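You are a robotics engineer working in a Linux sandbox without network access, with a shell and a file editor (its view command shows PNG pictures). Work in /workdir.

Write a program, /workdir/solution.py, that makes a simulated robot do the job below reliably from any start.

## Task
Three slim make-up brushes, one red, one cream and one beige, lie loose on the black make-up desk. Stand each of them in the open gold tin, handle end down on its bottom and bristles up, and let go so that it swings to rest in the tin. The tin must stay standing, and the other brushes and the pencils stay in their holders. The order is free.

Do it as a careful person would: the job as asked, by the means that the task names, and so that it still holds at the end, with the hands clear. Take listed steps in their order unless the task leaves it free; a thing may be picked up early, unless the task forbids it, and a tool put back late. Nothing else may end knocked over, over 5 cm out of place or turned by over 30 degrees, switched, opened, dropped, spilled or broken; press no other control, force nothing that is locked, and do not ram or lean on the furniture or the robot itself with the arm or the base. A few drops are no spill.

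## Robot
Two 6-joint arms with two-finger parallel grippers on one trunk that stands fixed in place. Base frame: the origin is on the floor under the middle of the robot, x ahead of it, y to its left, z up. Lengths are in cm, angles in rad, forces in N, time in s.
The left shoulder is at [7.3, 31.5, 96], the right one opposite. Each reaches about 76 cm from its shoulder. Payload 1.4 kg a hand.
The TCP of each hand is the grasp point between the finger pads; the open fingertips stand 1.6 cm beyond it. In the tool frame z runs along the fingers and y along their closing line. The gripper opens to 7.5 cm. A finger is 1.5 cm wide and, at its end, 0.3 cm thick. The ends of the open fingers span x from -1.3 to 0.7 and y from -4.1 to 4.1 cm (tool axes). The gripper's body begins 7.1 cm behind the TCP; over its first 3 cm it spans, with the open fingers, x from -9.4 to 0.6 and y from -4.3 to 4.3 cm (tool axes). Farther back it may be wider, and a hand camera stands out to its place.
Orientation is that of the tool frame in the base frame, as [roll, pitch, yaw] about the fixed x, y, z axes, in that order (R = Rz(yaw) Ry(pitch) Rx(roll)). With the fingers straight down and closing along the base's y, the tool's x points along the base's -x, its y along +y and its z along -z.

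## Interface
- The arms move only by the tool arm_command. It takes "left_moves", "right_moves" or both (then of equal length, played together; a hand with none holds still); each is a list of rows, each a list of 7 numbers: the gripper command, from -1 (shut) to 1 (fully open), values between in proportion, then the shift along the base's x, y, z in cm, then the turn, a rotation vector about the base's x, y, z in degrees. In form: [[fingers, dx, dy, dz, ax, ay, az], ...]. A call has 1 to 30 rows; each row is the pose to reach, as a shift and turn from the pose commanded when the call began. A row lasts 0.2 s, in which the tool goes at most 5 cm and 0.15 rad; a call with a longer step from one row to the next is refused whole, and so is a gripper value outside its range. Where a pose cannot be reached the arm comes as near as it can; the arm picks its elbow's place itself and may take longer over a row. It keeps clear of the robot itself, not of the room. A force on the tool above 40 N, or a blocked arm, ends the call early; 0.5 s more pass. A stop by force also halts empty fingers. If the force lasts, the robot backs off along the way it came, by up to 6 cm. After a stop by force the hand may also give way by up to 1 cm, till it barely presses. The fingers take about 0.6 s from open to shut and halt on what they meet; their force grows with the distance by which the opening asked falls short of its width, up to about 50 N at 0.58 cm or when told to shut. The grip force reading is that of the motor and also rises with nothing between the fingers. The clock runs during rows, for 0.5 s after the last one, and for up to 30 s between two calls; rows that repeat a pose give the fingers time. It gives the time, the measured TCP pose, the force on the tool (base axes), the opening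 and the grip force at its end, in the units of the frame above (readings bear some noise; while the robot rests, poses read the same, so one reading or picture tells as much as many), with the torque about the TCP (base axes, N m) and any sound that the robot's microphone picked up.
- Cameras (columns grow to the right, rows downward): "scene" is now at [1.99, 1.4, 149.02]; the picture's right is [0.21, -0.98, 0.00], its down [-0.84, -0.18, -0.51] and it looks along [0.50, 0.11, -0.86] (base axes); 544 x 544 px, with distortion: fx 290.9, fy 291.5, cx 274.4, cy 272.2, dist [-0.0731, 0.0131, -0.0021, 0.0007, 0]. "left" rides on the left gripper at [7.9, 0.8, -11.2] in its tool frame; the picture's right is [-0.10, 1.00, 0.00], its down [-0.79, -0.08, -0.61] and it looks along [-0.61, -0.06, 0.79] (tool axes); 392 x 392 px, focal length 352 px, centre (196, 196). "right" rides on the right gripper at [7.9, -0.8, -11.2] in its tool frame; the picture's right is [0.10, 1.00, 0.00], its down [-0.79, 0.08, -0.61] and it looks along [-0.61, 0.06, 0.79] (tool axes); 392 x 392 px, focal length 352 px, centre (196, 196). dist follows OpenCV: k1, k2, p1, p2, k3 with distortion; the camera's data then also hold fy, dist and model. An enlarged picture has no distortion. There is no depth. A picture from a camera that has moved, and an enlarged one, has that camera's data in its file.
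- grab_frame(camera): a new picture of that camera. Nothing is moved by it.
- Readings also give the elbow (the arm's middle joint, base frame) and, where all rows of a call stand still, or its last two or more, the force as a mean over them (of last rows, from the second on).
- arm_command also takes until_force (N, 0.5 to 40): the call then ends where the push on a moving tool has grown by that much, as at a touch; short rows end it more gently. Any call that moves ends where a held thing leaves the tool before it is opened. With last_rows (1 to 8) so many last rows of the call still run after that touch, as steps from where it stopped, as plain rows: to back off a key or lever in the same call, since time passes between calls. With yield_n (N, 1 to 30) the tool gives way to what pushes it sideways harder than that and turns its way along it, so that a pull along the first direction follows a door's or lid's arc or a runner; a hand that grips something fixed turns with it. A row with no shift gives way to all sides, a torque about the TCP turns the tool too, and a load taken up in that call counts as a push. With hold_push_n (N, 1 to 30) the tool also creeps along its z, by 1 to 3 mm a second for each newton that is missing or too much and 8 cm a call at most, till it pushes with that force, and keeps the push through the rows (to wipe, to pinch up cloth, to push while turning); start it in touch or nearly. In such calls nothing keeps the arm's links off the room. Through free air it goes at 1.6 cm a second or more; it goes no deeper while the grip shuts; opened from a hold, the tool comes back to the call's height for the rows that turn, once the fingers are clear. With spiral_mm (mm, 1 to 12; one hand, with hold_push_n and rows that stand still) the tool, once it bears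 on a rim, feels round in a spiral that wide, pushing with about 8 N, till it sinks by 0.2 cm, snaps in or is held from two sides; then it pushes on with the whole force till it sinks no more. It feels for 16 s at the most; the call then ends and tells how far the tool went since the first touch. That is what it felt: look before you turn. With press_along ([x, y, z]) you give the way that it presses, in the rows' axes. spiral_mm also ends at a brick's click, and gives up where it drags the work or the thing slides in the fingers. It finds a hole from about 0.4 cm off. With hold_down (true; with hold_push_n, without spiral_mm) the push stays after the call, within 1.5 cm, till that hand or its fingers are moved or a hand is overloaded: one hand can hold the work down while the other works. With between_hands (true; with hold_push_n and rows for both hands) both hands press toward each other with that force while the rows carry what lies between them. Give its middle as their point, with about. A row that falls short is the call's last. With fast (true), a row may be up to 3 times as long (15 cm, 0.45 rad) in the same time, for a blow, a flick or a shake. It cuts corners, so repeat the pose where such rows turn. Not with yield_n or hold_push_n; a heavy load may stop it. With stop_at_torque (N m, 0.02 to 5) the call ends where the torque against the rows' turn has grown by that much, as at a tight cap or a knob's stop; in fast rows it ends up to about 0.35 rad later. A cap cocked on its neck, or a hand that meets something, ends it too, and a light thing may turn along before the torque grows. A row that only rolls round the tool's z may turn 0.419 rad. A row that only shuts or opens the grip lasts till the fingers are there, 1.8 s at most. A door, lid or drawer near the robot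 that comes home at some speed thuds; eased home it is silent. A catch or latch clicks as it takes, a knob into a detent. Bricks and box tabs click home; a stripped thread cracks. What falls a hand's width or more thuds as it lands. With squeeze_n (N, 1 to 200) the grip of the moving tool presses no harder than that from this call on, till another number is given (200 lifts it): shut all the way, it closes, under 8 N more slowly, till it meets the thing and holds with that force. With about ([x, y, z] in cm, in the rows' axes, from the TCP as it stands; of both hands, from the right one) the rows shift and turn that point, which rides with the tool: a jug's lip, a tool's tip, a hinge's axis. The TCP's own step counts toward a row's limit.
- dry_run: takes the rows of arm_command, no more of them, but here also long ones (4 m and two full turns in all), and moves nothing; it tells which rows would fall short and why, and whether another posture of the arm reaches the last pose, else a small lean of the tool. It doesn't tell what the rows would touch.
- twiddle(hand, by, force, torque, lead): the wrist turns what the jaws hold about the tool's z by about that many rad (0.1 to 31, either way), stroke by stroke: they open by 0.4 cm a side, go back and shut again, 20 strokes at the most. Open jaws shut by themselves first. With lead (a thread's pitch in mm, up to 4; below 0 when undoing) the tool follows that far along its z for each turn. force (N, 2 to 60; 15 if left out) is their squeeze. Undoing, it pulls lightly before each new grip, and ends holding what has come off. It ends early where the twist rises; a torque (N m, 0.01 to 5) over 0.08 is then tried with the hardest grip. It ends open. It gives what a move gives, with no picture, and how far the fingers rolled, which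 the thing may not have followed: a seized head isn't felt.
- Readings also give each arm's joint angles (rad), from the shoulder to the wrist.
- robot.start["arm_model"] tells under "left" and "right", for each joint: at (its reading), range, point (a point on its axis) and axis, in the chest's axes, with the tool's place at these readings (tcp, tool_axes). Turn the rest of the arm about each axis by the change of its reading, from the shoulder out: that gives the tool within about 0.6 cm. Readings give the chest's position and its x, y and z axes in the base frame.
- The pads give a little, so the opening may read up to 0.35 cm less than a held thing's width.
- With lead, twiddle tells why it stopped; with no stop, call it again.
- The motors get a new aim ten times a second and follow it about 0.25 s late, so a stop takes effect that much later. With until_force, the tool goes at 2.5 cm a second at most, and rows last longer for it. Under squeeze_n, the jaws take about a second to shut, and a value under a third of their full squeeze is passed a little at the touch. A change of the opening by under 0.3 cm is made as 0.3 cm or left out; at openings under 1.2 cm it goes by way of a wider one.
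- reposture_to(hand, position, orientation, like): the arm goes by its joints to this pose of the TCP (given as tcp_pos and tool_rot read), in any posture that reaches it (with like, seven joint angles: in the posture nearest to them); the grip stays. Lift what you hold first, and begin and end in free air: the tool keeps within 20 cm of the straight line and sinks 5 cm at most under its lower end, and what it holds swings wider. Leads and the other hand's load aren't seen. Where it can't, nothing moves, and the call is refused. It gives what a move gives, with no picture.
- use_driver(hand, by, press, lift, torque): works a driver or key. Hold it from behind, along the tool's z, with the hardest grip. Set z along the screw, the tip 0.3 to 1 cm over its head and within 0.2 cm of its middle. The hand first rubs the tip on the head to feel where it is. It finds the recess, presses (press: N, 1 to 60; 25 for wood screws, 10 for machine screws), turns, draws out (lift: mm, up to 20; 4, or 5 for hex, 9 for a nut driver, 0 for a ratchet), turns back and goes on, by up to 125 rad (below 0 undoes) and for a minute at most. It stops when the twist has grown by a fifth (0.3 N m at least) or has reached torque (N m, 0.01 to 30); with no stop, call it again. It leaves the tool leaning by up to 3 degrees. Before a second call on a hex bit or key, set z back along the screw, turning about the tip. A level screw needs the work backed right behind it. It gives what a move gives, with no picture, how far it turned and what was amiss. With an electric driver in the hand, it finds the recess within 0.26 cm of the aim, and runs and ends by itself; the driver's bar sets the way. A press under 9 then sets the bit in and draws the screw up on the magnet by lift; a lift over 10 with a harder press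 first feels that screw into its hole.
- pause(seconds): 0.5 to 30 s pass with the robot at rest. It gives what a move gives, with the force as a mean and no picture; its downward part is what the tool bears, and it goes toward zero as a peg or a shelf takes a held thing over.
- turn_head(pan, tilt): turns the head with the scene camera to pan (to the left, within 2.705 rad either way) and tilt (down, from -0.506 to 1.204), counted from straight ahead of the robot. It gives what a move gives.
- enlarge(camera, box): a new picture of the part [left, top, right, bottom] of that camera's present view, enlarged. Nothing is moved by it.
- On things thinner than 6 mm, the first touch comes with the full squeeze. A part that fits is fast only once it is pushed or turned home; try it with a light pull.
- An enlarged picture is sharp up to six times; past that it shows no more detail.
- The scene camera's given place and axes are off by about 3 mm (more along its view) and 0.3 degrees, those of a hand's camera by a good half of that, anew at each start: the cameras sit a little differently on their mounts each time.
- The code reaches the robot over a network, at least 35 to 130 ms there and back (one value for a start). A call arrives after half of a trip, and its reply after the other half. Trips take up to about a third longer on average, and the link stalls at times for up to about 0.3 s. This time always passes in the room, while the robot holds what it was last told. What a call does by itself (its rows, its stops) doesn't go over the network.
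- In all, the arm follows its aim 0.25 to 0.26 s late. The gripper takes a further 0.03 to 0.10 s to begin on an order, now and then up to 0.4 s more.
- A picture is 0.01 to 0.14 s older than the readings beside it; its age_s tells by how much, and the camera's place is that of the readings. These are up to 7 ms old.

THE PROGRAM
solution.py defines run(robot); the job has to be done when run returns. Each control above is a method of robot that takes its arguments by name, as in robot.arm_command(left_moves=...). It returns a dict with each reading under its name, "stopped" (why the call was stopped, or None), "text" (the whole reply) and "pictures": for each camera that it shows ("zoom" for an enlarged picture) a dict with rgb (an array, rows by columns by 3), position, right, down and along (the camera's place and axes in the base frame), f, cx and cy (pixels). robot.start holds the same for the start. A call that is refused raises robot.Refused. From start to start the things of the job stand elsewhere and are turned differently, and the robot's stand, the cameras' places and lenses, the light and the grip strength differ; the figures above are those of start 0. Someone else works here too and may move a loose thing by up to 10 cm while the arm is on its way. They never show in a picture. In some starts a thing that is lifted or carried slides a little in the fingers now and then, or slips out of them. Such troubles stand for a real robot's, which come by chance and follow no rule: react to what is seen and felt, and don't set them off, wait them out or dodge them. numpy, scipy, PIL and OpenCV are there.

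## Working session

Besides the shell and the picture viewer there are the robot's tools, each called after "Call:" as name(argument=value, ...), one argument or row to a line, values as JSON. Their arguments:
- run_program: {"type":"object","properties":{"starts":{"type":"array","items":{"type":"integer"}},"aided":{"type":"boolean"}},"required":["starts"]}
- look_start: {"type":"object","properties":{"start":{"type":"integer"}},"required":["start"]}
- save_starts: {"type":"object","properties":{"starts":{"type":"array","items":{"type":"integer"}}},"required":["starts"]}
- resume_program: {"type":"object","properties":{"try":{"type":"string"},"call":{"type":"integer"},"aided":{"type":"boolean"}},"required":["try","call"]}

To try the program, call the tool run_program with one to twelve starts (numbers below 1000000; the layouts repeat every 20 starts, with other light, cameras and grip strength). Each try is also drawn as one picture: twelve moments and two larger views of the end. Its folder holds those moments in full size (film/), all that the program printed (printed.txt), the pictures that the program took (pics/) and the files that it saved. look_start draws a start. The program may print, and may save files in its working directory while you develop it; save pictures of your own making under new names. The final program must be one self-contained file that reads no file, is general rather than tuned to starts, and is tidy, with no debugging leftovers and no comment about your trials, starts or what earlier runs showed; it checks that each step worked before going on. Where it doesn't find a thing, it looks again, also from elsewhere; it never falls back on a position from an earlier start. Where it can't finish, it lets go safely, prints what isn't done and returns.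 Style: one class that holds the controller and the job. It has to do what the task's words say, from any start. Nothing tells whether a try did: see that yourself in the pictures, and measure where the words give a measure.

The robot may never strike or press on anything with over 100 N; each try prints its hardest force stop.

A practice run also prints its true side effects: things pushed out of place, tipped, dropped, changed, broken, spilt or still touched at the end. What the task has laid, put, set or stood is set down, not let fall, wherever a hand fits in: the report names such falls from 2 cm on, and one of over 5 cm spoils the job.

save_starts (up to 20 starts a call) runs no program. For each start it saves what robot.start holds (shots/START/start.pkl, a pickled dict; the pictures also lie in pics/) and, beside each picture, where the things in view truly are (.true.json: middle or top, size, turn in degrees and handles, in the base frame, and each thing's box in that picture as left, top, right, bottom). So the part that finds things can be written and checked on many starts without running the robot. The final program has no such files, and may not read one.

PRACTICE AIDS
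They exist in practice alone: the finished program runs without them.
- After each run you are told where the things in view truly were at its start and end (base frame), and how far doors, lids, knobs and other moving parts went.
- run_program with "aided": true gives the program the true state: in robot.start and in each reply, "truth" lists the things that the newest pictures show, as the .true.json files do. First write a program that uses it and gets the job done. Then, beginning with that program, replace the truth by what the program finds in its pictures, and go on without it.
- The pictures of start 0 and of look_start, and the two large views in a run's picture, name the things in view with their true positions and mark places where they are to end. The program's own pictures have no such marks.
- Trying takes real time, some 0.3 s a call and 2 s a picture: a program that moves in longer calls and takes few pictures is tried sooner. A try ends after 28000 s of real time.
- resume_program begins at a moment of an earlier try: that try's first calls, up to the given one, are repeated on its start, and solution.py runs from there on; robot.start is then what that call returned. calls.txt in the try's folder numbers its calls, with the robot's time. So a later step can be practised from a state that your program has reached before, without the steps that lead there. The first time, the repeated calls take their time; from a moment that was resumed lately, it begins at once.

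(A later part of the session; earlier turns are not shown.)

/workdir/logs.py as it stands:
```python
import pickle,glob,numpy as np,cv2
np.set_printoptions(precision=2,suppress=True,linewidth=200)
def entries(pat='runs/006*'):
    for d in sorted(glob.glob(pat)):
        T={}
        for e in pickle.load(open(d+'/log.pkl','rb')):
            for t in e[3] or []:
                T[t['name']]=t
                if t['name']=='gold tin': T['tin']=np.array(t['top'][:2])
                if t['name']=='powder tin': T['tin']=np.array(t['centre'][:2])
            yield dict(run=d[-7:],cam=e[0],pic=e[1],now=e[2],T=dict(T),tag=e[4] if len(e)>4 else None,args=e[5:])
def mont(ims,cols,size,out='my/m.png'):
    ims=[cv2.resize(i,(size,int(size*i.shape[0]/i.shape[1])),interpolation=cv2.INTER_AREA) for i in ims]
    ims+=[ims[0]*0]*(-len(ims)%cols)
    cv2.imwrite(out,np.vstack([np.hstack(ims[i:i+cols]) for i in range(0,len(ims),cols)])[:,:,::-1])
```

```bash
cd /workdir && cat src/d_arm.py src/e_plan.py
```

```text
# ---------------------------------------------------------------- arms
# A pose is a pair: the TCP's position, and the tool's axes as the columns of a matrix.

def make_arm(start, hand):
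    model, chest = start["arm_model"][hand], np.array(start["chest position"])
    moving = [0, 1, 3, 4, 5, 6]
    points = np.array(model["point"])[moving] + chest
    axes = np.array([unit(model["axis"][i]) for i in moving])
    return SimpleNamespace(
        hand=hand, at=np.array(model["at"])[moving], limits=np.array(model["range"])[moving],
        points=points, axes=axes, tcp=np.array(model["tcp"]) + chest,
        tool=Rotation.from_matrix(np.array(model["tool_axes"]).T).as_matrix(),
        wrist=points[5] + axes[5] * ((points[4] - points[5]) @ axes[5]),
        aim=None, opening=FULL_OPENING, holding=False)


def pose_of(arm, joints):
    position, tool = arm.tcp, arm.tool
    for point, axis, angle in zip(arm.points[::-1], arm.axes[::-1], (joints - arm.at)[::-1]):
        turn = spin(axis, angle)
        position, tool = point + turn @ (position - point), turn @ tool
    return position, tool


def joints_for(arm, pose):
    """Joint angles for a pose, and how much farther the arm could stretch from there."""
    axes, points, hinge = arm.axes, arm.points, arm.axes[1]
    turn = pose[1] @ arm.tool.T
    wrist = pose[0] + turn @ (arm.wrist - arm.tcp)
    swivel = angle_about(axes[0], arm.wrist - points[0], wrist - points[0])
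    back = spin(axes[0], -swivel)
    wrist, turn = points[0] + back @ (wrist - points[0]), back @ turn
    pitch = angle_about(hinge, axes[5], turn @ axes[5])
    pitched = spin(hinge, pitch)
    yaw = angle_about(axes[4], axes[5], pitched.T @ turn @ axes[5])
    roll = angle_about(axes[5], axes[4], spin(axes[4], -yaw) @ pitched.T @ turn @ axes[4])
    links = np.array([points[2] - points[1], points[3] - points[2],
                      wrist - pitched @ (arm.wrist - points[3]) - points[1]])
    upper, fore, span = links - np.outer(links @ hinge, hinge)
    bend = (span @ span - upper @ upper - fore @ fore) / (2 * norm(upper) * norm(fore))
    elbow = np.arccos(np.clip(bend, -1, 1)) - angle_about(hinge, upper, fore)
    shoulder = angle_about(hinge, upper + spin(hinge, elbow) @ fore, span)
    joints = arm.at + [swivel, shoulder, elbow, pitch - shoulder - elbow, yaw, roll]
    return (joints + np.pi) % (2 * np.pi) - np.pi, norm(upper) + norm(fore) - norm(span)


def joint_room(arm, pose):
    """About how many cm the hand has left before a joint's limit or a stretched elbow."""
    joints, spare = joints_for(arm, pose)
    to_limit = min((joints - arm.limits[:, 0]).min(), (arm.limits[:, 1] - joints).min())
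    return min(12 * to_limit, 0.7 * spare)


def tool_axes(x, z):
    return np.column_stack([x, cross(z, x), z])


def shifted(pose, shift):
    return pose[0] + shift, pose[1]


def straight(start, goal, count):
    """So many poses, evenly from one pose to another."""
    shares = np.linspace(0, 1, count)[:, None]
    turns = Rotation.from_rotvec(shares * turn_between(start[1], goal[1])).as_matrix()
    return list(zip(start[0] + shares * (goal[0] - start[0]), turns @ start[1]))


def carried(pose, points):
    """Where points that are given in the tool's frame lie at this pose."""
    return pose[0] + points @ pose[1].T


def hand_spheres(opening):
    """Rows of x, y, z and radius that cover the gripper and its camera, in the tool's frame."""
    spheres = [(-4.4, 0, -11.5, 3.2), (-4.4, 0, -16.6, 3.4), (-8.3, 0, -10, 1.6),
               (8.5, 0, -12, 2.2), (3, 0, -12, 1)]
    for sign in (-1, 1):
        pad = sign * opening / 2
        spheres += [(-0.4, pad + sign * 0.1, 0.6, 0.5), (-1.4, sign * 1.9, -8.6, 2.0)]
        spheres += [(x, pad + sign * 0.6, -3, 0.7) for x in (-4.2, -2, 0.2)]
        for x in (-8.7, -5.7, -2.7, 0.3):
            spheres += [(x, pad + sign * 2, -6, 0.5), (x, sign * 3.9, -8.2, 0.5)]
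    return np.array(spheres)


def brush_spheres(hold):
    centres = hold.butt - np.linspace(0, SHAFT + 1, 8)[:, None] * hold.way
    return np.column_stack([centres, np.full(len(centres), BRUSH_RADIUS)])


def make_hold(along, tilt, facing=1, roll=0):
    """A brush in the tool's frame, pinched that far from its butt.

    The fingers tilt toward the butt, which lies on the camera's side of the hand (facing 1) or
    on the other; on the desk, the hand is rolled about the brush. Angles are in degrees.
    """
    way = np.array([facing * np.cos(np.radians(tilt)), 0, np.sin(np.radians(tilt))])
    return SimpleNamespace(butt=PINCH + along * way, way=way, along=along, tilt=tilt,
                           facing=facing, roll=roll)


def lying_pose(hold, butt, way):
    """The pose at which the held brush lies on the desk with its butt here."""
    cos, sin = np.cos(np.radians(hold.tilt)), np.sin(np.radians(hold.tilt))
    up = spin(way, np.radians(hold.roll)) @ UP
    axes = tool_axes(hold.facing * (cos * way + sin * up), sin * way - cos * up)
    return butt - axes @ hold.butt, axes


def standing_pose(hold, butt, ahead):
    """The pose at which it stands on its butt here, leaning a little away from the hand."""
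    cos, sin = np.cos(np.radians(hold.tilt + LEAN)), np.sin(np.radians(hold.tilt + LEAN))
    axes = tool_axes(-cos * UP - sin * ahead, cos * ahead - sin * UP)
    return butt - axes @ hold.butt, axes


# ---------------------------------------------------------------- plans

def make_scene(view, tin, lying, lean, misses):
    """What is on the desk; lean is the way that the brushes in the tin lean, if it holds any."""
    busy, heights = map_clutter(view, tin, lying, lean)
    cells = grid(AREA_LOW, AREA_HIGH, 1.0, DESK_Z)
    tops = read_map(ndimage.maximum_filter(heights, 5), cells)
    free = np.arange(TALLEST + 12) >= tops[..., None]
    # Tall things, such as brushes in a holder, may lean out over their footprint.
    free[..., 11:] = ndimage.minimum_filter(free[..., 11:], (7, 5, 1))
    free[norm(cells - tin, axis=-1) < TIN_RADIUS + 2.5] = True
    return SimpleNamespace(tin=tin, lying=lying, lean=lean, misses=misses, eye=view.eye,
                           bare=ndimage.distance_transform_edt(~busy) * MAP_STEP,
                           space=ndimage.distance_transform_edt(free))


def without(scene, brush):
    others = [other for other in scene.lying if other is not brush]
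    return SimpleNamespace(**{**vars(scene), "lying": others})


def cylinder_distance(points, foot, radius, height):
    offset = points - foot
    return np.hypot(np.maximum(np.hypot(offset[..., 0], offset[..., 1]) - radius, 0),
                    np.maximum(abs(offset[..., 2] - height / 2) - height / 2, 0))


def clearance(scene, points):
    """Distances of points from the things on the desk; a lying brush may be passed closely."""
    cells = points - np.append(AREA_LOW, DESK_Z)
    distances = [ndimage.map_coordinates(scene.space, cells.T, order=1, mode="nearest"),
                 cylinder_distance(points, scene.tin, TIN_RADIUS, TIN_HEIGHT)]
    if scene.lean is not None:
        sheaf = scene.tin + 3 * scene.lean + TIN_HEIGHT * UP
        distances.append(cylinder_distance(points, sheaf, 5.0, SHAFT + BRISTLES - TIN_HEIGHT))
    for brush in scene.lying:
        gap = segment_distance(points, brush.butt, brush.neck - BRISTLES * brush.way)
        distances.append(2.5 * (gap - BRUSH_RADIUS))
    return np.min(distances, 0)


def ease(arm, scene, poses, spheres):
    """Room left at the tightest of these poses, to things on the desk or to the arm's limits."""
    room = AMPLE
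    for pose in poses:
        room = min(room, (clearance(scene, carried(pose, spheres[:, :3])) - spheres[:, 3]).min())
        if room < 0:
            break
        room = min(room, joint_room(arm, pose))
    return room


def bare_around(scene, points):
    """The least distance on the desk from these points to anything seen there but the tin."""
    gaps = [segment_distance(points, brush.butt, brush.neck - BRISTLES * brush.way).min()
            for brush in scene.lying]
    return min([read_map(scene.bare, points).min(), *gaps])


def plan_grasps(arms, scene, brush, holds, openings=OPENINGS):
    """Ways to pinch a lying brush, the roomiest first; ways that have missed it rank lower."""
    grasps = []
    for arm, opening, hold in product(arms, openings, holds):
        pose = lying_pose(hold, brush.butt, brush.way)
        poses = [shifted(pose, height * UP) for height in (0, HOVER / 2, HOVER)]
        misses = sum(miss.arm is arm and norm(miss.pose[0] - pose[0]) < 2.5
                     and norm(miss.pose[1] - pose[1]) < 0.3 for miss in scene.misses)
        room = ease(arm, scene, poses, hand_spheres(opening)) * (0.5 if hold.roll else 1)
        grasps.append(SimpleNamespace(arm=arm, hold=hold, opening=opening, pose=pose,
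                                      ease=room * 0.65 ** misses))
    return sorted(grasps, key=lambda grasp: -round(min(grasp.ease, 2.4) / 0.3))


def upright_holds():
    """Holds by the ferrule, from which the wrist can swing a brush upright."""
    return [make_hold(along, tilt) for tilt, along in product((22, 17), (12.5, 11.5))]


def shifting_holds():
    """Holds for moving a brush about the desk, the middle and upright ones first."""
    choices = product((4, 6, 8, 10, 12.5), range(-30, 31, 10), (1, -1), (0, -15, 15))
    return sorted((make_hold(*choice) for choice in choices),
                  key=lambda hold: abs(hold.along - 8) + abs(hold.tilt) / 4 - hold.facing)


def bare_places(scene, brush):
    """Other places where the brush would lie free and in full view, the nearest first."""
    places = []
    middles = grid(AREA_LOW + 6, AREA_HIGH - 12, 2.5, DESK_Z + BRUSH_RADIUS).reshape(-1, 3)
    middles = middles[read_map(scene.bare, middles) > 4]
    for middle, way in product(middles, bearing(np.arange(0, 360, 22.5))):
        line = middle + np.linspace(-SHAFT / 2 - BRISTLES, SHAFT / 2, 10)[:, None] * way
        effort = norm(line[-1] - brush.butt) + norm(line[1] - brush.neck)
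        if (effort > 6 and bare_around(scene, line) > 4 and clearance(scene, line).min() > 3
                and not behind_tin(scene.eye, line, scene.tin, 3.0).any()
                and not behind_sheaf(scene.eye, line, scene.tin, scene.lean).any()):
            places.append(SimpleNamespace(butt=line[-1], middle=middle, way=way, effort=effort))
    return sorted(places, key=lambda place: place.effort)


def plan_shift(arms, scene, brush, least):
    """A grasp, and a pose at which to lay the brush so that the first arm can stand it.

    The other arm, if it reaches no such place, lays the brush nearer to the first one.
    """
    places, shoulder = bare_places(scene, brush), arms[0].points[0]
    handy = list(islice((place for place in places if plan_grasps(
        arms[:1], scene, place, upright_holds()[:1], OPENINGS[:1])[0].ease >= AMPLE), 120))
    nearer = sorted((place for place in places if norm(place.middle - shoulder)
                     < norm((brush.butt + brush.neck) / 2 - shoulder) - 5),
                    key=lambda place: norm(place.middle - shoulder) + 0.1 * place.effort)
    for grasp in plan_grasps(arms, scene, brush, shifting_holds())[:12]:
        if grasp.ease < least:
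            break
        for place in handy if grasp.arm is arms[0] else handy + nearer:
            pose = lying_pose(grasp.hold, place.butt, place.way)
            poses = [pose, shifted(pose, HOVER * UP)]
            if ease(grasp.arm, scene, poses, hand_spheres(RELEASE_OPENING)) > 2:
                return grasp, pose
    return None


def plan_heading(arm, scene, hold):
    """The level direction in which the hand points at the tin, or None if it is out of reach."""
    reach = level(scene.tin - arm.points[0])
    headings = [spin(UP, np.radians(angle)) @ reach for angle in sorted(range(-48, 49, 8), key=abs)]
    empty_tin = SimpleNamespace(**{**vars(scene), "lean": None})

    def room(ahead):
        poses = [standing_pose(hold, scene.tin + height * UP, ahead) for height in (0, OVER_RIM)]
        return min(ease(arm, empty_tin, poses, hand_spheres(RELEASE_OPENING)), 2.0)

    best = max(headings, key=room)
    return best if room(best) > -0.5 else None


def plan_spots(arm, scene, hold, ahead):
    """Spots of bare desk by the tin where the head can see an upright brush, the best first."""
    hand = hand_spheres(2 * BRUSH_RADIUS)
    spheres = np.vstack([hand, brush_spheres(hold)])

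    def merit(spot):
        pose = standing_pose(hold, spot, ahead)
        handle = carried(pose, hold.butt - np.linspace(-2, 7, 5)[:, None] * hold.way)
        in_sight = min((segment_distance(carried(pose, hand[:, :3]), point, scene.eye)
                        - hand[:, 3]).min() for point in handle)
        by_tin = sum(not behind_tin(scene.eye, handle, scene.tin, margin).any()
                     for margin in (1, 2, 3))
        backdrop = bare_around(scene, along_sight(scene.eye, handle, DESK_Z)) - 1
        room = ease(arm, scene, [pose, shifted(pose, OVER_RIM * UP)], spheres)
        return (min(2 * room, 2 * in_sight + 1, by_tin, backdrop, 3) + 0.5 * room
                - 0.1 * norm(spot - scene.tin + 5 * ahead))

    spots = [scene.tin + distance * way
             for distance, way in product((7, 9, 12), bearing(np.arange(0, 360, 15)))
             if way @ ahead < 0.1]
    return sorted(spots, key=merit, reverse=True)


def plan_path(arm, scene, goal, spheres):
    """Poses to the goal along a sweep of the joints, raised or drawn in as far as is needed."""
    first, last = joints_for(arm, arm.aim)[0], joints_for(arm, goal)[0]
    shares = np.linspace(0, 1, 41)
    sweep = [pose_of(arm, first + share * (last - first)) for share in shares]
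    heights = np.array([pose[0][2] for pose in sweep])
    best, best_slack = None, -np.inf
    detours = product((0, 3, 6, 9, 12, 15, 19), (0, 4, 9, 15), (False, True))
    for lift, draw, square in sorted(detours, key=sum):
        if square:
            lifts = np.maximum(heights.min() + lift - heights, 0)
            offsets = np.outer(lifts, UP) + [-draw, 0, 0]
        else:
            offsets = np.outer(np.sin(np.pi * shares), [-draw, 0, lift])
        path = [shifted(pose, offset) for pose, offset in zip(sweep, offsets)]
        path = straight(sweep[0], path[0], 12) + path + straight(path[-1], sweep[-1], 12)
        points = np.array([carried(pose, spheres[:, :3]) for pose in path])
        gaps = clearance(scene, points.reshape(-1, 3)).reshape(len(path), -1)
        gaps = (np.minimum(gaps, points[..., 2] - DESK_Z - 1) - spheres[:, 3]).min(1)
        gone = np.append(0, norm(np.diff(points, axis=0), axis=-1).mean(1).cumsum())
        wanted = np.minimum(gaps[0] + 0.1 * gone, gaps[-1] + 0.1 * (gone[-1] - gone))
        slack = (gaps - np.minimum(wanted, AMPLE)).min()
        if (slack > best_slack and gaps.min() > min(gaps[0], gaps[-1], 0.5) - 0.4
                and all(joint_room(arm, pose) > 0 for pose in path[12:-12:2])):
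            best, best_slack = path, slack
        if best_slack > -0.4:
            break
    return best
```

```bash
cd /workdir && cat src/f_job.py; cat dev.py build.py
```

```text
# ---------------------------------------------------------------- controller and job

class BrushTidier:
    """Drives the robot through the job. A step that did not work raises RuntimeError."""

    def __init__(self, robot):
        self.robot = robot
        self.readings = robot.start
        self.arms = [make_arm(robot.start, hand) for hand in ("left", "right")]
        for arm in self.arms:
            arm.aim = self.pose(arm)
        self.head = None
        self.scene = None
        self.lean = None
        self.pickup = None
        self.misses = []
        self.stood = 0

    # ---- moving

    def pose(self, arm):
        return (np.array(self.readings[arm.hand + "_tcp_pos"]),
                Rotation.from_euler("xyz", self.readings[arm.hand + "_tool_rot"]).as_matrix())

    def has_brush(self, arm):
        return 0.35 < self.readings[arm.hand + "_width"] < 1.35

    def follow(self, arm, path, stride=3.5):
        """Play a finely divided path, at most stride cm to a row."""
        stops = [arm.aim]
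        for pose, later in zip(path, path[1:]):
            if (norm(later[0] - stops[-1][0]) > stride
                    or norm(turn_between(stops[-1][1], later[1])) > 0.13):
                stops.append(pose)
        stops.append(path[-1])
        fingers = 2 * arm.opening / FULL_OPENING - 1
        for first in range(1, len(stops), 30):
            part = stops[first:first + 30]
            rows = np.array([[fingers, *(position - arm.aim[0]),
                              *np.degrees(turn_between(arm.aim[1], axes))]
                             for position, axes in part])
            self.readings = self.robot.arm_command(**{arm.hand + "_moves": rows.tolist()})
            stopped = self.readings["stopped"]
            fell_short = stopped or "out of reach" in self.readings["text"]
            arm.aim = self.pose(arm) if fell_short else part[-1]
            if stopped:
                raise RuntimeError(stopped)
            if arm.holding and not self.has_brush(arm):
                raise RuntimeError("the brush slipped out of the fingers")

    def move(self, arm, goal, stride=3.5):
        self.follow(arm, straight(arm.aim, goal, 41)[1:], stride)

    def travel(self, arm, goal, hold=None):
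        """Go to a pose, clear of the things on the desk."""
        spheres = hand_spheres(max(arm.opening, 2 * BRUSH_RADIUS))
        if hold:
            spheres = np.vstack([spheres, brush_spheres(hold)])
        path = plan_path(arm, self.scene, goal, spheres)
        if path is None:
            raise RuntimeError("there is no clear path for the hand")
        self.follow(arm, path)

    def lower(self, arm, goal, point, step=0.5):
        """Go down to a pose by steps; True if this point of the tool is halted on the way.

        Friction swamps the force readings, so a touch is told by the tool staying behind.
        """
        start = arm.aim[0]
        count = max(round(norm(goal[0] - start) / step), 1)
        height = carried(self.pose(arm), point)[2]
        for position in np.linspace(start, goal[0], count + 1)[1:]:
            self.move(arm, (position, goal[1]), stride=0.7 * step)
            before, height = height, carried(self.pose(arm), point)[2]
            if before - height < 0.4 * step and height - carried(arm.aim, point)[2] > 1.15:
                return True
        return False

    def set_fingers(self, arm, opening):
        arm.opening, arm.holding = opening, False
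        self.move(arm, arm.aim)

    def let_go(self, arm):
        self.set_fingers(arm, max(arm.opening, RELEASE_OPENING))
        self.move(arm, shifted(arm.aim, 1.5 * UP - 7.5 * arm.aim[1][:, 2]), stride=2.0)

    def park(self, arm):
        goal = PARK[arm.hand], FINGERS_DOWN
        if self.scene is None:
            self.move(arm, goal)
        elif norm(arm.aim[0] - goal[0]) > 1:
            self.travel(arm, goal)

    # ---- looking

    def face(self, point):
        sight = point - np.array(self.robot.start["pictures"]["scene"]["position"])
        self.readings = self.robot.turn_head(
            pan=float(np.arctan2(sight[1], sight[0])),
            tilt=float(min(np.arctan2(-sight[2], norm(sight[:2])), 1.15)))
        self.head = make_view(self.robot.grab_frame(camera="scene")["pictures"]["scene"])

    def look(self, point, zoom):
        """An enlarged picture from the head, centred on this point."""
        size = len(self.head.rgb)
        half = size / zoom / 2
        centre = np.clip(project(self.head, point), half, size - half)
        box = np.concatenate([centre - half, centre + half]).tolist()
        return make_view(self.robot.enlarge(camera="scene", box=box)["pictures"]["zoom"])

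    def look_from_hand(self, arm):
        view = make_view(self.robot.grab_frame(camera=arm.hand)["pictures"][arm.hand])
        view.rgb = view.rgb[:HAND_VIEW_ROWS]
        return view

    def other_views(self):
        """Further pictures of the desk: closer ones from the head, then from each hand."""
        for shares in product((0.28, 0.72), (0.22, 0.5, 0.78)):
            point = np.append(AREA_LOW + shares * (AREA_HIGH - AREA_LOW), DESK_Z)
            self.face(point)
            view = self.look(point, 3.8)
            self.face(AREA_MIDDLE)
            yield view
        for arm in self.arms:
            self.move(arm, (LOOKOUT[arm.hand], FINGERS_DOWN))
            view = self.look_from_hand(arm)
            self.park(arm)
            yield view

    def locate_tin(self, near):
        return find_tin(self.look(near + 5 * UP, 4.5), near[:2] - 12, near[:2] + 12)

    def tin_stayed(self):
        """Whether the tin is seen where it was; if it stands elsewhere, its place is noted."""
        before, tin = self.scene.tin, self.locate_tin(self.scene.tin)
        if tin is None:
            return False
        self.scene.tin = tin
        return norm(tin - before) < 0.7

    def survey(self):
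        """With the arms out of the way, find the tin and the brushes that still lie about."""
        for arm in self.arms:
            self.park(arm)
        overview = self.look(AREA_MIDDLE, 2.3)
        tin, lying = None, []
        for view in chain([overview], self.other_views()):
            seen = find_tin(view)
            if tin is None and seen is not None:
                tin = self.locate_tin(seen)
            if tin is None:
                continue
            if seen is not None and norm(seen - tin) < 8:
                view = realigned(view, seen, tin)
            lying = find_brushes(view, tin, self.lean)
            if lying or self.stood == BRUSHES:
                break
        if tin is None:
            raise RuntimeError("no upright gold tin is to be seen")
        self.scene = make_scene(overview, tin, lying, self.lean, self.misses)
        self.stood = max(min(self.stood, BRUSHES - len(lying)), 0)
        if not lying and self.stood < BRUSHES:
            raise RuntimeError("no further brush is to be seen on the desk")

    def refind(self, arm, brush, slack):
        """The brush as the hand's camera sees it, which takes out the error of the arm."""
        shaft = trace_shaft(self.look_from_hand(arm), brush.neck, brush.butt, slack=slack + 0.5)
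        if shaft is None:
            raise RuntimeError("the brush is not under the hand")
        neck, butt = shaft.ends
        way, length = unit(butt - neck), norm(brush.butt - brush.neck)
        lengthwise = min(np.array([neck - brush.neck, butt - brush.butt])[shaft.seen] @ way,
                         key=abs, default=0.0)
        butt = neck + ((brush.butt - neck) @ way + np.clip(lengthwise, -slack, slack)) * way
        if (segment_distance(butt - length / 2 * way, brush.neck, brush.butt) > slack
                or abs(lengthwise) > FERRULE + 0.8 * slack or way @ brush.way < 0.98):
            raise RuntimeError("the brush does not lie where it was seen")
        return SimpleNamespace(butt=butt, neck=butt - length * way, way=way)

    def look_at_grip(self, arm, hold):
        return grip_profile(self.look_from_hand(arm), self.pose(arm), hold)

    # ---- the steps of the job

    def pick(self, brush, grasp):
        arm, hold = grasp.arm, grasp.hold

        def above(height):
            return shifted(lying_pose(hold, brush.butt, brush.way), height * UP)

        self.scene = without(self.scene, brush)
        self.misses.append(grasp)
        arm.opening = grasp.opening
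        self.travel(arm, above(HOVER))
        brush = self.refind(arm, brush, 2.5)
        self.move(arm, above(2.5))
        brush = self.refind(arm, brush, 1.0)
        self.move(arm, above(0.6), stride=1.0)
        if not self.lower(arm, above(-3.5), PINCH):
            raise RuntimeError("the fingers did not meet the desk")
        self.refind(arm, brush, 1.0)
        self.set_fingers(arm, 0.0)
        if not self.has_brush(arm):
            raise RuntimeError("the fingers did not close on a brush")
        arm.holding = True
        self.pickup = hold, above(0)
        self.move(arm, above(4.5), stride=1.5)

    def lay(self, arm, hold, pose):
        self.travel(arm, shifted(pose, 4.5 * UP), hold)
        self.move(arm, shifted(pose, 1.0 * UP), stride=1.5)
        if not self.lower(arm, shifted(pose, -3.5 * UP), PINCH):
            raise RuntimeError("the brush did not meet the desk")
        self.let_go(arm)

    def gauge(self, arm, hold, ahead, spot):
        """Rest the upright brush on the desk, where the head sees exactly where its butt is.

        Gives how far the butt is from where the arm's readings put it (None if it is not seen),
        and how the brush sits between the fingers meanwhile.
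        """
        pose = standing_pose(hold, spot, ahead)
        self.travel(arm, shifted(pose, 6 * UP), hold)
        self.move(arm, shifted(pose, 3 * UP), stride=1.0)
        if not self.lower(arm, shifted(pose, -5 * UP), hold.butt):
            raise RuntimeError("the brush's butt did not meet the desk")
        butt, top = carried(self.pose(arm), hold.butt - np.outer([0, 7], hold.way))
        view, grip = self.look(butt + 3 * UP, 6), self.look_at_grip(arm, hold)
        self.move(arm, standing_pose(hold, butt + OVER_RIM * UP, ahead), stride=2.5)
        seen = find_butt(view, butt, top)
        return None if seen is None else seen - butt, grip

    def insert(self, arm, hold, ahead, error, grip, footing):
        """Lower the butt to the tin's floor; if that fails, draw the brush out again."""
        foot = footing[0] * ahead + footing[1] * cross(UP, ahead)

        def at(offset):
            return standing_pose(hold, self.scene.tin + offset - error, ahead)

        def on_course():
            slide = profile_shift(grip, self.look_at_grip(arm, hold))
            return self.tin_stayed() and abs(slide) < 0.16

        self.move(arm, at(0.4 * foot + OVER_RIM * UP), stride=2.0)
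        if not on_course():
            return False
        top = arm.aim[0][2]
        if (not self.lower(arm, at(0.4 * foot + (TIN_HEIGHT - 2.2) * UP), hold.butt, 0.8)
                and on_course()):
            if not self.lower(arm, at(foot + 4 * UP), hold.butt, 0.8):
                self.lower(arm, at(foot - 1.5 * UP), hold.butt, 0.6)
            self.tin_stayed()
            offset = carried(self.pose(arm), hold.butt) + error - self.scene.tin
            if offset[2] < TIN_FLOOR + 0.8 and norm(offset[:2]) < TIN_RADIUS:
                return True
        self.move(arm, shifted(arm.aim, (top - arm.aim[0][2]) * UP), stride=1.5)
        return False

    def stand(self, arm, hold):
        """Stand the held brush in the tin and let go of it."""
        blind_spots, insertions = [], 0
        for _ in range(6):
            ahead = plan_heading(arm, self.scene, hold)
            if ahead is None:
                raise RuntimeError("the tin is out of reach")
            spot = next(spot for spot in plan_spots(arm, self.scene, hold, ahead)
                        if all(norm(spot - blind) > 4 for blind in blind_spots[-3:]))
            error, grip = self.gauge(arm, hold, ahead, spot)
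            if error is None:
                blind_spots.append(spot)
                self.tin_stayed()
            elif norm(error) > 5.5:
                raise RuntimeError("the brush has shifted too far in the fingers")
            elif not -2.0 < error @ ahead < 1.0:
                # The brush has pivoted between the fingers and would not lean as it should.
                hold = make_hold(hold.along, hold.tilt + np.degrees(error @ ahead / hold.along))
            elif self.insert(arm, hold, ahead, error, grip,
                             FOOTINGS[(self.stood + insertions // 2) % len(FOOTINGS)]):
                self.stood += 1
                self.lean = ahead
                self.let_go(arm)
                return
            else:
                insertions += 1
        raise RuntimeError("the brush did not get down to the tin's floor")

    def advance(self):
        """Stand one brush in the tin or, if none lies handily for that, lay one where it does."""
        if not self.stood:
            self.arms.sort(key=lambda arm: norm(arm.points[0] - self.scene.tin))
        lying = sorted(self.scene.lying, key=lambda brush: brush.neck[0])
        for least in (1.6, 0.9, 0.2):
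            for brush in lying:
                scene = without(self.scene, brush)
                grasp = plan_grasps(self.arms[:1], scene, brush, upright_holds())[0]
                if brush.sure and grasp.ease > least:
                    self.pick(brush, grasp)
                    self.stand(grasp.arm, grasp.hold)
                    return
            for brush in lying:
                shift = plan_shift(self.arms, without(self.scene, brush), brush, least)
                if shift:
                    grasp, pose = shift
                    self.pick(brush, grasp)
                    self.lay(grasp.arm, grasp.hold, pose)
                    return
        raise RuntimeError("no hand can get at the remaining brushes")

    def recover(self):
        """Lay a held brush back where it came from, and draw the hands away."""
        for arm in self.arms:
            if arm.holding:
                self.readings = self.robot.pause(seconds=1.0)
            if arm.holding and self.has_brush(arm):
                self.lay(arm, *self.pickup)
            elif norm(arm.aim[0] - PARK[arm.hand]) > 1:
                self.let_go(arm)

    def tidy(self):
        self.face(AREA_MIDDLE)
        setbacks, unsettled = [], False
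        for _ in range(ROUNDS):
            try:
                if unsettled:
                    self.recover()
                    unsettled = False
                self.survey()
                if self.stood == BRUSHES:
                    print("All three brushes stand in the tin.")
                    return
                self.advance()
                setbacks.clear()
                self.misses.clear()
            except (RuntimeError, self.robot.Refused) as setback:
                print(f"Setback: {setback}.")
                setbacks.append(setback)
                unsettled = True
                if len(setbacks) == PATIENCE:
                    break
        self.give_up()

    def give_up(self):
        with suppress(RuntimeError, self.robot.Refused):
            self.recover()
        for arm in self.arms:
            with suppress(RuntimeError, self.robot.Refused):
                if arm.holding:
                    drop = DESK_Z - arm.aim[0][2]
                    self.lower(arm, shifted(arm.aim, drop * UP), PINCH)
                    self.let_go(arm)
                self.park(arm)
        print(f"Not done: only {self.stood} of {BRUSHES} brushes are known to stand in the tin.")


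def run(robot):
    BrushTidier(robot).tidy()


# ------------------------------------------------ development recorder
import pickle, builtins, time, traceback
np.set_printoptions(precision=2, suppress=True, linewidth=200)
_LOG=[]; _OUT=open('out.txt','w'); _STACK=[]; _T={}
_N=('blending brush','eyeshadow brush','brow brush','powder tin','gold tin')
def note(*a): builtins.print(*a,file=_OUT,flush=True)
class _Spy:
    def __init__(s,robot): s.r=robot; s.start=robot.start; s.Refused=robot.Refused; s.n=0; s.now=robot.start
    def __getattr__(s,name):
        def call(**k):
            s.n+=1; r=getattr(s.r,name)(**k); T=r.pop('truth',None) or []
            for t in T:
                if t['name'] in _N: _T[t['name']]=dict(t,n=s.n)
            if 'left_width' in r: s.now=r
            for c,p in (r.get('pictures') or {}).items():
                _LOG.append(dict(n=s.n,cam=c,pic=p,stack=list(_STACK),T=dict(_T),now={k:v for k,v in s.now.items() if k!='pictures'}))
                note('  #%d'%s.n,c,'/'.join(_STACK),[(t['name'][:3],t.get('centre',t.get('top')),t.get('tilt')) for t in T if t['name'] in _N])
            if name=='arm_command':
                h=list(k)[0][:-6]; note('  #%d'%s.n,r['clock'],h,len(k[h+'_moves']),r[h+'_tcp_pos'],r[h+'_contact_force'],r[h+'_width'],r['stopped'] or '',[l for l in r['text'].split('\n') if not l.startswith(('left','right','chest','head','clock'))] or '')
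            return r
        return call
def _short(x):
    if isinstance(x,SimpleNamespace): return {k:_short(v) for k,v in vars(x).items() if k in('hand','arm','butt','way','along','tilt','facing','hold','opening','ease','sure','evidence','sides')}
    if isinstance(x,(tuple,list)): return [_short(v) for v in x[:3] if np.shape(v if isinstance(v,np.ndarray) else 0)!=(3,3)]
    if isinstance(x,np.ndarray) and x.size>12: return '..'
    if isinstance(x,(np.ndarray,np.floating,float)): return np.round(np.asarray(x,float),2).tolist()
    return bool(x) if isinstance(x,np.bool_) else x
def _wrap(f,name,skip):
    def g(*a,**k):
        _STACK.append(name); t=time.process_time()
        if skip==1: note('>',name,*[_short(x) for x in a[2:]])
        try: r=f(*a,**k)
        except Exception as e: note('!',name,repr(e)); raise
        finally: _STACK.pop()
        if name in('refind','find_butt'): _LOG[-1]['args']=[_short(x) for x in a[1:]]; _LOG[-1]['res']=_short(r)
        if name=='lower': note('< lower',r,'lag %.2f'%(carried(a[0].pose(a[1]),a[3])-carried(a[1].aim,a[3]))[2],carried(a[0].pose(a[1]),a[3]))
        elif r is not None or skip!=1: note('<',name,_short(r) if name!='plan_path' else r and max(p[0][2] for p in r),'%.2f'%find_tin.score if name=='find_tin' else '','%.1fs'%(time.process_time()-t))
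        return r
    return g
for _n in('survey','refind','pick','lay','gauge','insert','stand','recover','let_go'): setattr(BrushTidier,_n,_wrap(getattr(BrushTidier,_n),_n,1))
BrushTidier.lower=_wrap(BrushTidier.lower,'lower',0)
for _n in('find_tin','find_brushes','find_butt','plan_shift','plan_path','plan_heading','profile_shift'): globals()[_n]=_wrap(globals()[_n],_n,0)
_low=BrushTidier.lower; _mv=BrushTidier.move; _LAG=[]
def _lower(self,arm,goal,point,*a):
    _LAG[:]=[point,(carried(self.pose(arm),point)-carried(arm.aim,point))[2]]
    try: r=_low(self,arm,goal,point,*a); note('LAGS',_STACK[-1] if _STACK else '',r,np.array(_LAG[1:])); return r
    finally: _LAG.clear()
def _move(self,arm,*a,**k):
    _mv(self,arm,*a,**k)
    if _LAG: _LAG.append((carried(self.pose(arm),_LAG[0])-carried(arm.aim,_LAG[0]))[2])
BrushTidier.lower=_lower; BrushTidier.move=_move
def run(robot):
    try: BrushTidier(_Spy(robot)).tidy()
    finally: pickle.dump(_LOG,open('log.pkl','wb'))
import sys,glob,re
s='\n\n\n'.join(open(f).read().strip('\n') for f in sorted(glob.glob('/workdir/src/*.py')))+'\n'
open('/workdir/prog.py','w').write(s)
if sys.argv[1:]==['final']: s=''.join(l for l in s.splitlines(True) if not l.rstrip().endswith('# DEV'))
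else: s+=''.join(open('/workdir/'+f).read() for f in ['dev.py']+sys.argv[1:])
open('/workdir/solution.py','w').write(s)
```

```bash
cd /workdir && ls runs | tail -12; grep -n -E '^(>|<|!)' runs/009_start41/out.txt | grep -E 'pick|plan_shift|!|find_brushes|lay' | cut -c1-330; cat /tmp/p.py; cat l2.py
```

```text
008_start48
008_start49
008_start50
008_start52
008_start56
008_start57
009_start40
009_start41
009_start46
009_start49
009_start50
009_start57
9:< find_brushes [{'butt': [51.48, 33.33, 74.5], 'way': [0.0, 1.0, 0.0], 'evidence': -0.53, 'sure': True, 'sides': [0.97, 0.98]}, {'butt': [44.85, 22.0, 74.5], 'way': [-0.0, 1.0, 0.0], 'evidence': -0.43, 'sure': True, 'sides': [0.98, 0.98]}, {'butt': [52.26, 12.23, 74.5], 'way': [0.0, 1.0, 0.0], 'evidence': -0.55, 'sure': True, 
10:> pick {'arm': {'hand': 'left', 'opening': 7.5}, 'hold': {'butt': [10.6, 0.0, 4.41], 'way': [0.96, 0.0, 0.29], 'along': 11.5, 'tilt': 17, 'facing': 1}, 'opening': 4.0, 'ease': 2.34}
19:! refind RuntimeError('the brush is not under the hand')
20:! pick RuntimeError('the brush is not under the hand')
32:< find_brushes [{'butt': [51.57, 33.43, 74.5], 'way': [-0.0, 1.0, 0.0], 'evidence': -0.54, 'sure': True, 'sides': [0.96, 0.98]}, {'butt': [42.38, 16.89, 74.5], 'way': [-0.0, 1.0, 0.0], 'evidence': -0.43, 'sure': True, 'sides': [0.99, 0.99]}, {'butt': [52.37, 12.27, 74.5], 'way': [0.0, 1.0, 0.0], 'evidence': -0.56, 'sure': Tru
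33:> pick {'arm': {'hand': 'left', 'opening': 4.0}, 'hold': {'butt': [10.6, 0.0, 4.41], 'way': [0.96, 0.0, 0.29], 'along': 11.5, 'tilt': 17, 'facing': 1}, 'opening': 4.0, 'ease': 2.37}
121:< find_brushes [{'butt': [42.39, 16.96, 74.5], 'way': [-0.0, 1.0, 0.0], 'evidence': -0.43, 'sure': True, 'sides': [0.99, 0.98]}, {'butt': [52.38, 12.32, 74.5], 'way': [0.0, 1.0, 0.0], 'evidence': -0.57, 'sure': True, 'sides': [1.0, 0.97]}]  0.3s
122:< plan_shift [{'arm': {'hand': 'left', 'opening': 2.6}, 'hold': {'butt': [7.6, 0.0, 1.05], 'way': [1.0, 0.0, 0.0], 'along': 8, 'tilt': 0, 'facing': 1}, 'opening': 4.0, 'ease': 3.0}, [[47.67, 14.92, 75.55]]]  1.1s
123:> pick {'arm': {'hand': 'left', 'opening': 2.6}, 'hold': {'butt': [7.6, 0.0, 1.05], 'way': [1.0, 0.0, 0.0], 'along': 8, 'tilt': 0, 'facing': 1}, 'opening': 4.0, 'ease': 3.0}
144:> lay {'butt': [7.6, 0.0, 1.05], 'way': [1.0, 0.0, 0.0], 'along': 8, 'tilt': 0, 'facing': 1} [[47.67, 14.92, 75.55]]
164:< find_brushes [{'butt': [51.17, 22.54, 74.5], 'way': [0.37, 0.93, 0.0], 'evidence': -0.35, 'sure': True, 'sides': [0.98, 0.97]}, {'butt': [52.38, 12.32, 74.5], 'way': [0.0, 1.0, 0.0], 'evidence': -0.57, 'sure': True, 'sides': [1.0, 0.97]}]  0.3s
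165:> pick {'arm': {'hand': 'left', 'opening': 2.6}, 'hold': {'butt': [11.19, 0.0, 5.73], 'way': [0.93, 0.0, 0.37], 'along': 12.5, 'tilt': 22, 'facing': 1}, 'opening': 4.0, 'ease': 3.0}
254:< find_brushes [{'butt': [52.38, 12.32, 74.5], 'way': [0.0, 1.0, 0.0], 'evidence': -0.59, 'sure': True, 'sides': [1.0, 0.97]}]  0.2s
255:< plan_shift [{'arm': {'hand': 'left', 'opening': 2.6}, 'hold': {'butt': [6.53, 0.0, -2.95], 'way': [0.87, 0.0, -0.5], 'along': 8, 'tilt': -30, 'facing': 1}, 'opening': 4.0, 'ease': 2.52}, [[47.85, 15.35, 75.21]]]  1.1s
256:> pick {'arm': {'hand': 'left', 'opening': 2.6}, 'hold': {'butt': [6.53, 0.0, -2.95], 'way': [0.87, 0.0, -0.5], 'along': 8, 'tilt': -30, 'facing': 1}, 'opening': 4.0, 'ease': 2.52}
274:! refind RuntimeError('the brush does not lie where it was seen')
275:! pick RuntimeError('the brush does not lie where it was seen')
287:< find_brushes [{'butt': [52.3, 12.35, 74.5], 'way': [0.0, 1.0, 0.0], 'evidence': -0.57, 'sure': True, 'sides': [1.0, 0.97]}]  0.2s
288:< plan_shift [{'arm': {'hand': 'left', 'opening': 4.0}, 'hold': {'butt': [3.36, 0.0, -0.32], 'way': [0.94, 0.0, -0.34], 'along': 4, 'tilt': -20, 'facing': 1}, 'opening': 4.0, 'ease': 2.27}, [[49.33, 18.92, 75.35]]]  1.2s
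289:> pick {'arm': {'hand': 'left', 'opening': 4.0}, 'hold': {'butt': [3.36, 0.0, -0.32], 'way': [0.94, 0.0, -0.34], 'along': 4, 'tilt': -20, 'facing': 1}, 'opening': 4.0, 'ease': 2.27}
310:! pick RuntimeError('the brush slipped out of the fingers')
322:< find_brushes [{'butt': [52.38, 12.98, 74.5], 'way': [0.01, 1.0, 0.0], 'evidence': -0.56, 'sure': True, 'sides': [1.0, 0.97]}]  0.2s
323:< plan_shift [{'arm': {'hand': 'left', 'opening': 2.6}, 'hold': {'butt': [-4.34, 0.0, 0.36], 'way': [-0.98, 0.0, -0.17], 'along': 4, 'tilt': -10, 'facing': -1}, 'opening': 4.0, 'ease': 2.39}, [[48.97, 18.05, 75.6]]]  1.1s
324:> pick {'arm': {'hand': 'left', 'opening': 2.6}, 'hold': {'butt': [-4.34, 0.0, 0.36], 'way': [-0.98, 0.0, -0.17], 'along': 4, 'tilt': -10, 'facing': -1}, 'opening': 4.0, 'ease': 2.39}
346:> lay {'butt': [-4.34, 0.0, 0.36], 'way': [-0.98, 0.0, -0.17], 'along': 4, 'tilt': -10, 'facing': -1} [[48.97, 18.05, 75.6]]
367:< find_brushes [{'butt': [51.09, 21.69, 74.5], 'way': [0.36, 0.93, 0.0], 'evidence': -0.46, 'sure': True, 'sides': [0.95, 0.98]}]  0.3s
368:> pick {'arm': {'hand': 'left', 'opening': 2.6}, 'hold': {'butt': [11.19, 0.0, 5.73], 'way': [0.93, 0.0, 0.37], 'along': 12.5, 'tilt': 22, 'facing': 1}, 'opening': 4.0, 'ease': 3.0}
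456:< find_brushes []  0.2s
import sys,time; sys.path.insert(0,'.')
from l2 import *
from prog import *
np.set_printoptions(precision=1)
st=pickle.load(open('shots/0/start.pkl','rb')); arms=[make_arm(st,h) for h in('left','right')]; done=set(); ims=[]
for e in ent(sys.argv[1]):
    if e['tag']!='survey' or e['run'] in done: continue
    done.add(e['run']); v=make_view(e['pic']); tin=find_tin(v); B=find_brushes(v,tin,None); sc=make_scene(v,tin,B,None,[])
    busy,H=map_clutter(v,tin,B,None); im=sample(v,grid(AREA_LOW,AREA_HIGH,MAP_STEP,74))*1.3; im[busy,2]+=70; im[...,1]+=H*4; ims.append(np.clip(im,0,255).astype(np.uint8)[::-1,::-1])
    print('\n'+e['run'],tin[:2],end=' ')
    for b in sorted(B,key=lambda b:b.neck[0]):
        g=plan_grasps(arms[:1],without(sc,b),b,upright_holds())[0]; print('| %.1f'%g.ease,end=' ')
        if g.ease<1.5:
            r=plan_shift(arms,without(sc,b),b,1.5)
            if r: g,p=r; print(g.arm.hand[0],g.hold.along,g.hold.tilt,g.hold.facing,'%.1f'%g.ease,carried(p,g.hold.butt)[:2],(p[1]@g.hold.way)[:2],end='')
            else: print('NOSHIFT',end='')
        sc=without(sc,b); h=upright_holds()[0]; a=plan_heading(arms[0],sc,h); sp=plan_spots(arms[0],sc,h,a)[0]; print(' sp',(sp-tin)[:2].round().astype(int),end=' '); sc.lean=a
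mont(ims[:12],4,380)
import pickle,glob,numpy as np,cv2
from logs import mont
def ent(pat):
    for d in sorted(glob.glob('runs/'+pat)):
        try: L=pickle.load(open(d+'/log.pkl','rb'))
        except FileNotFoundError: continue
        for e in L: e['run']=d[5:].replace('start',''); e['tag']='/'.join(e['stack']); yield e
def lab(e,size=300,txt=''):
    im=np.ascontiguousarray(cv2.resize(np.asarray(e['pic']['rgb']),(size,size),interpolation=cv2.INTER_AREA)); cv2.putText(im,'%s #%d %s'%(e['run'],e['n'],txt),(3,14),0,.5,(0,255,0),1); return im
```

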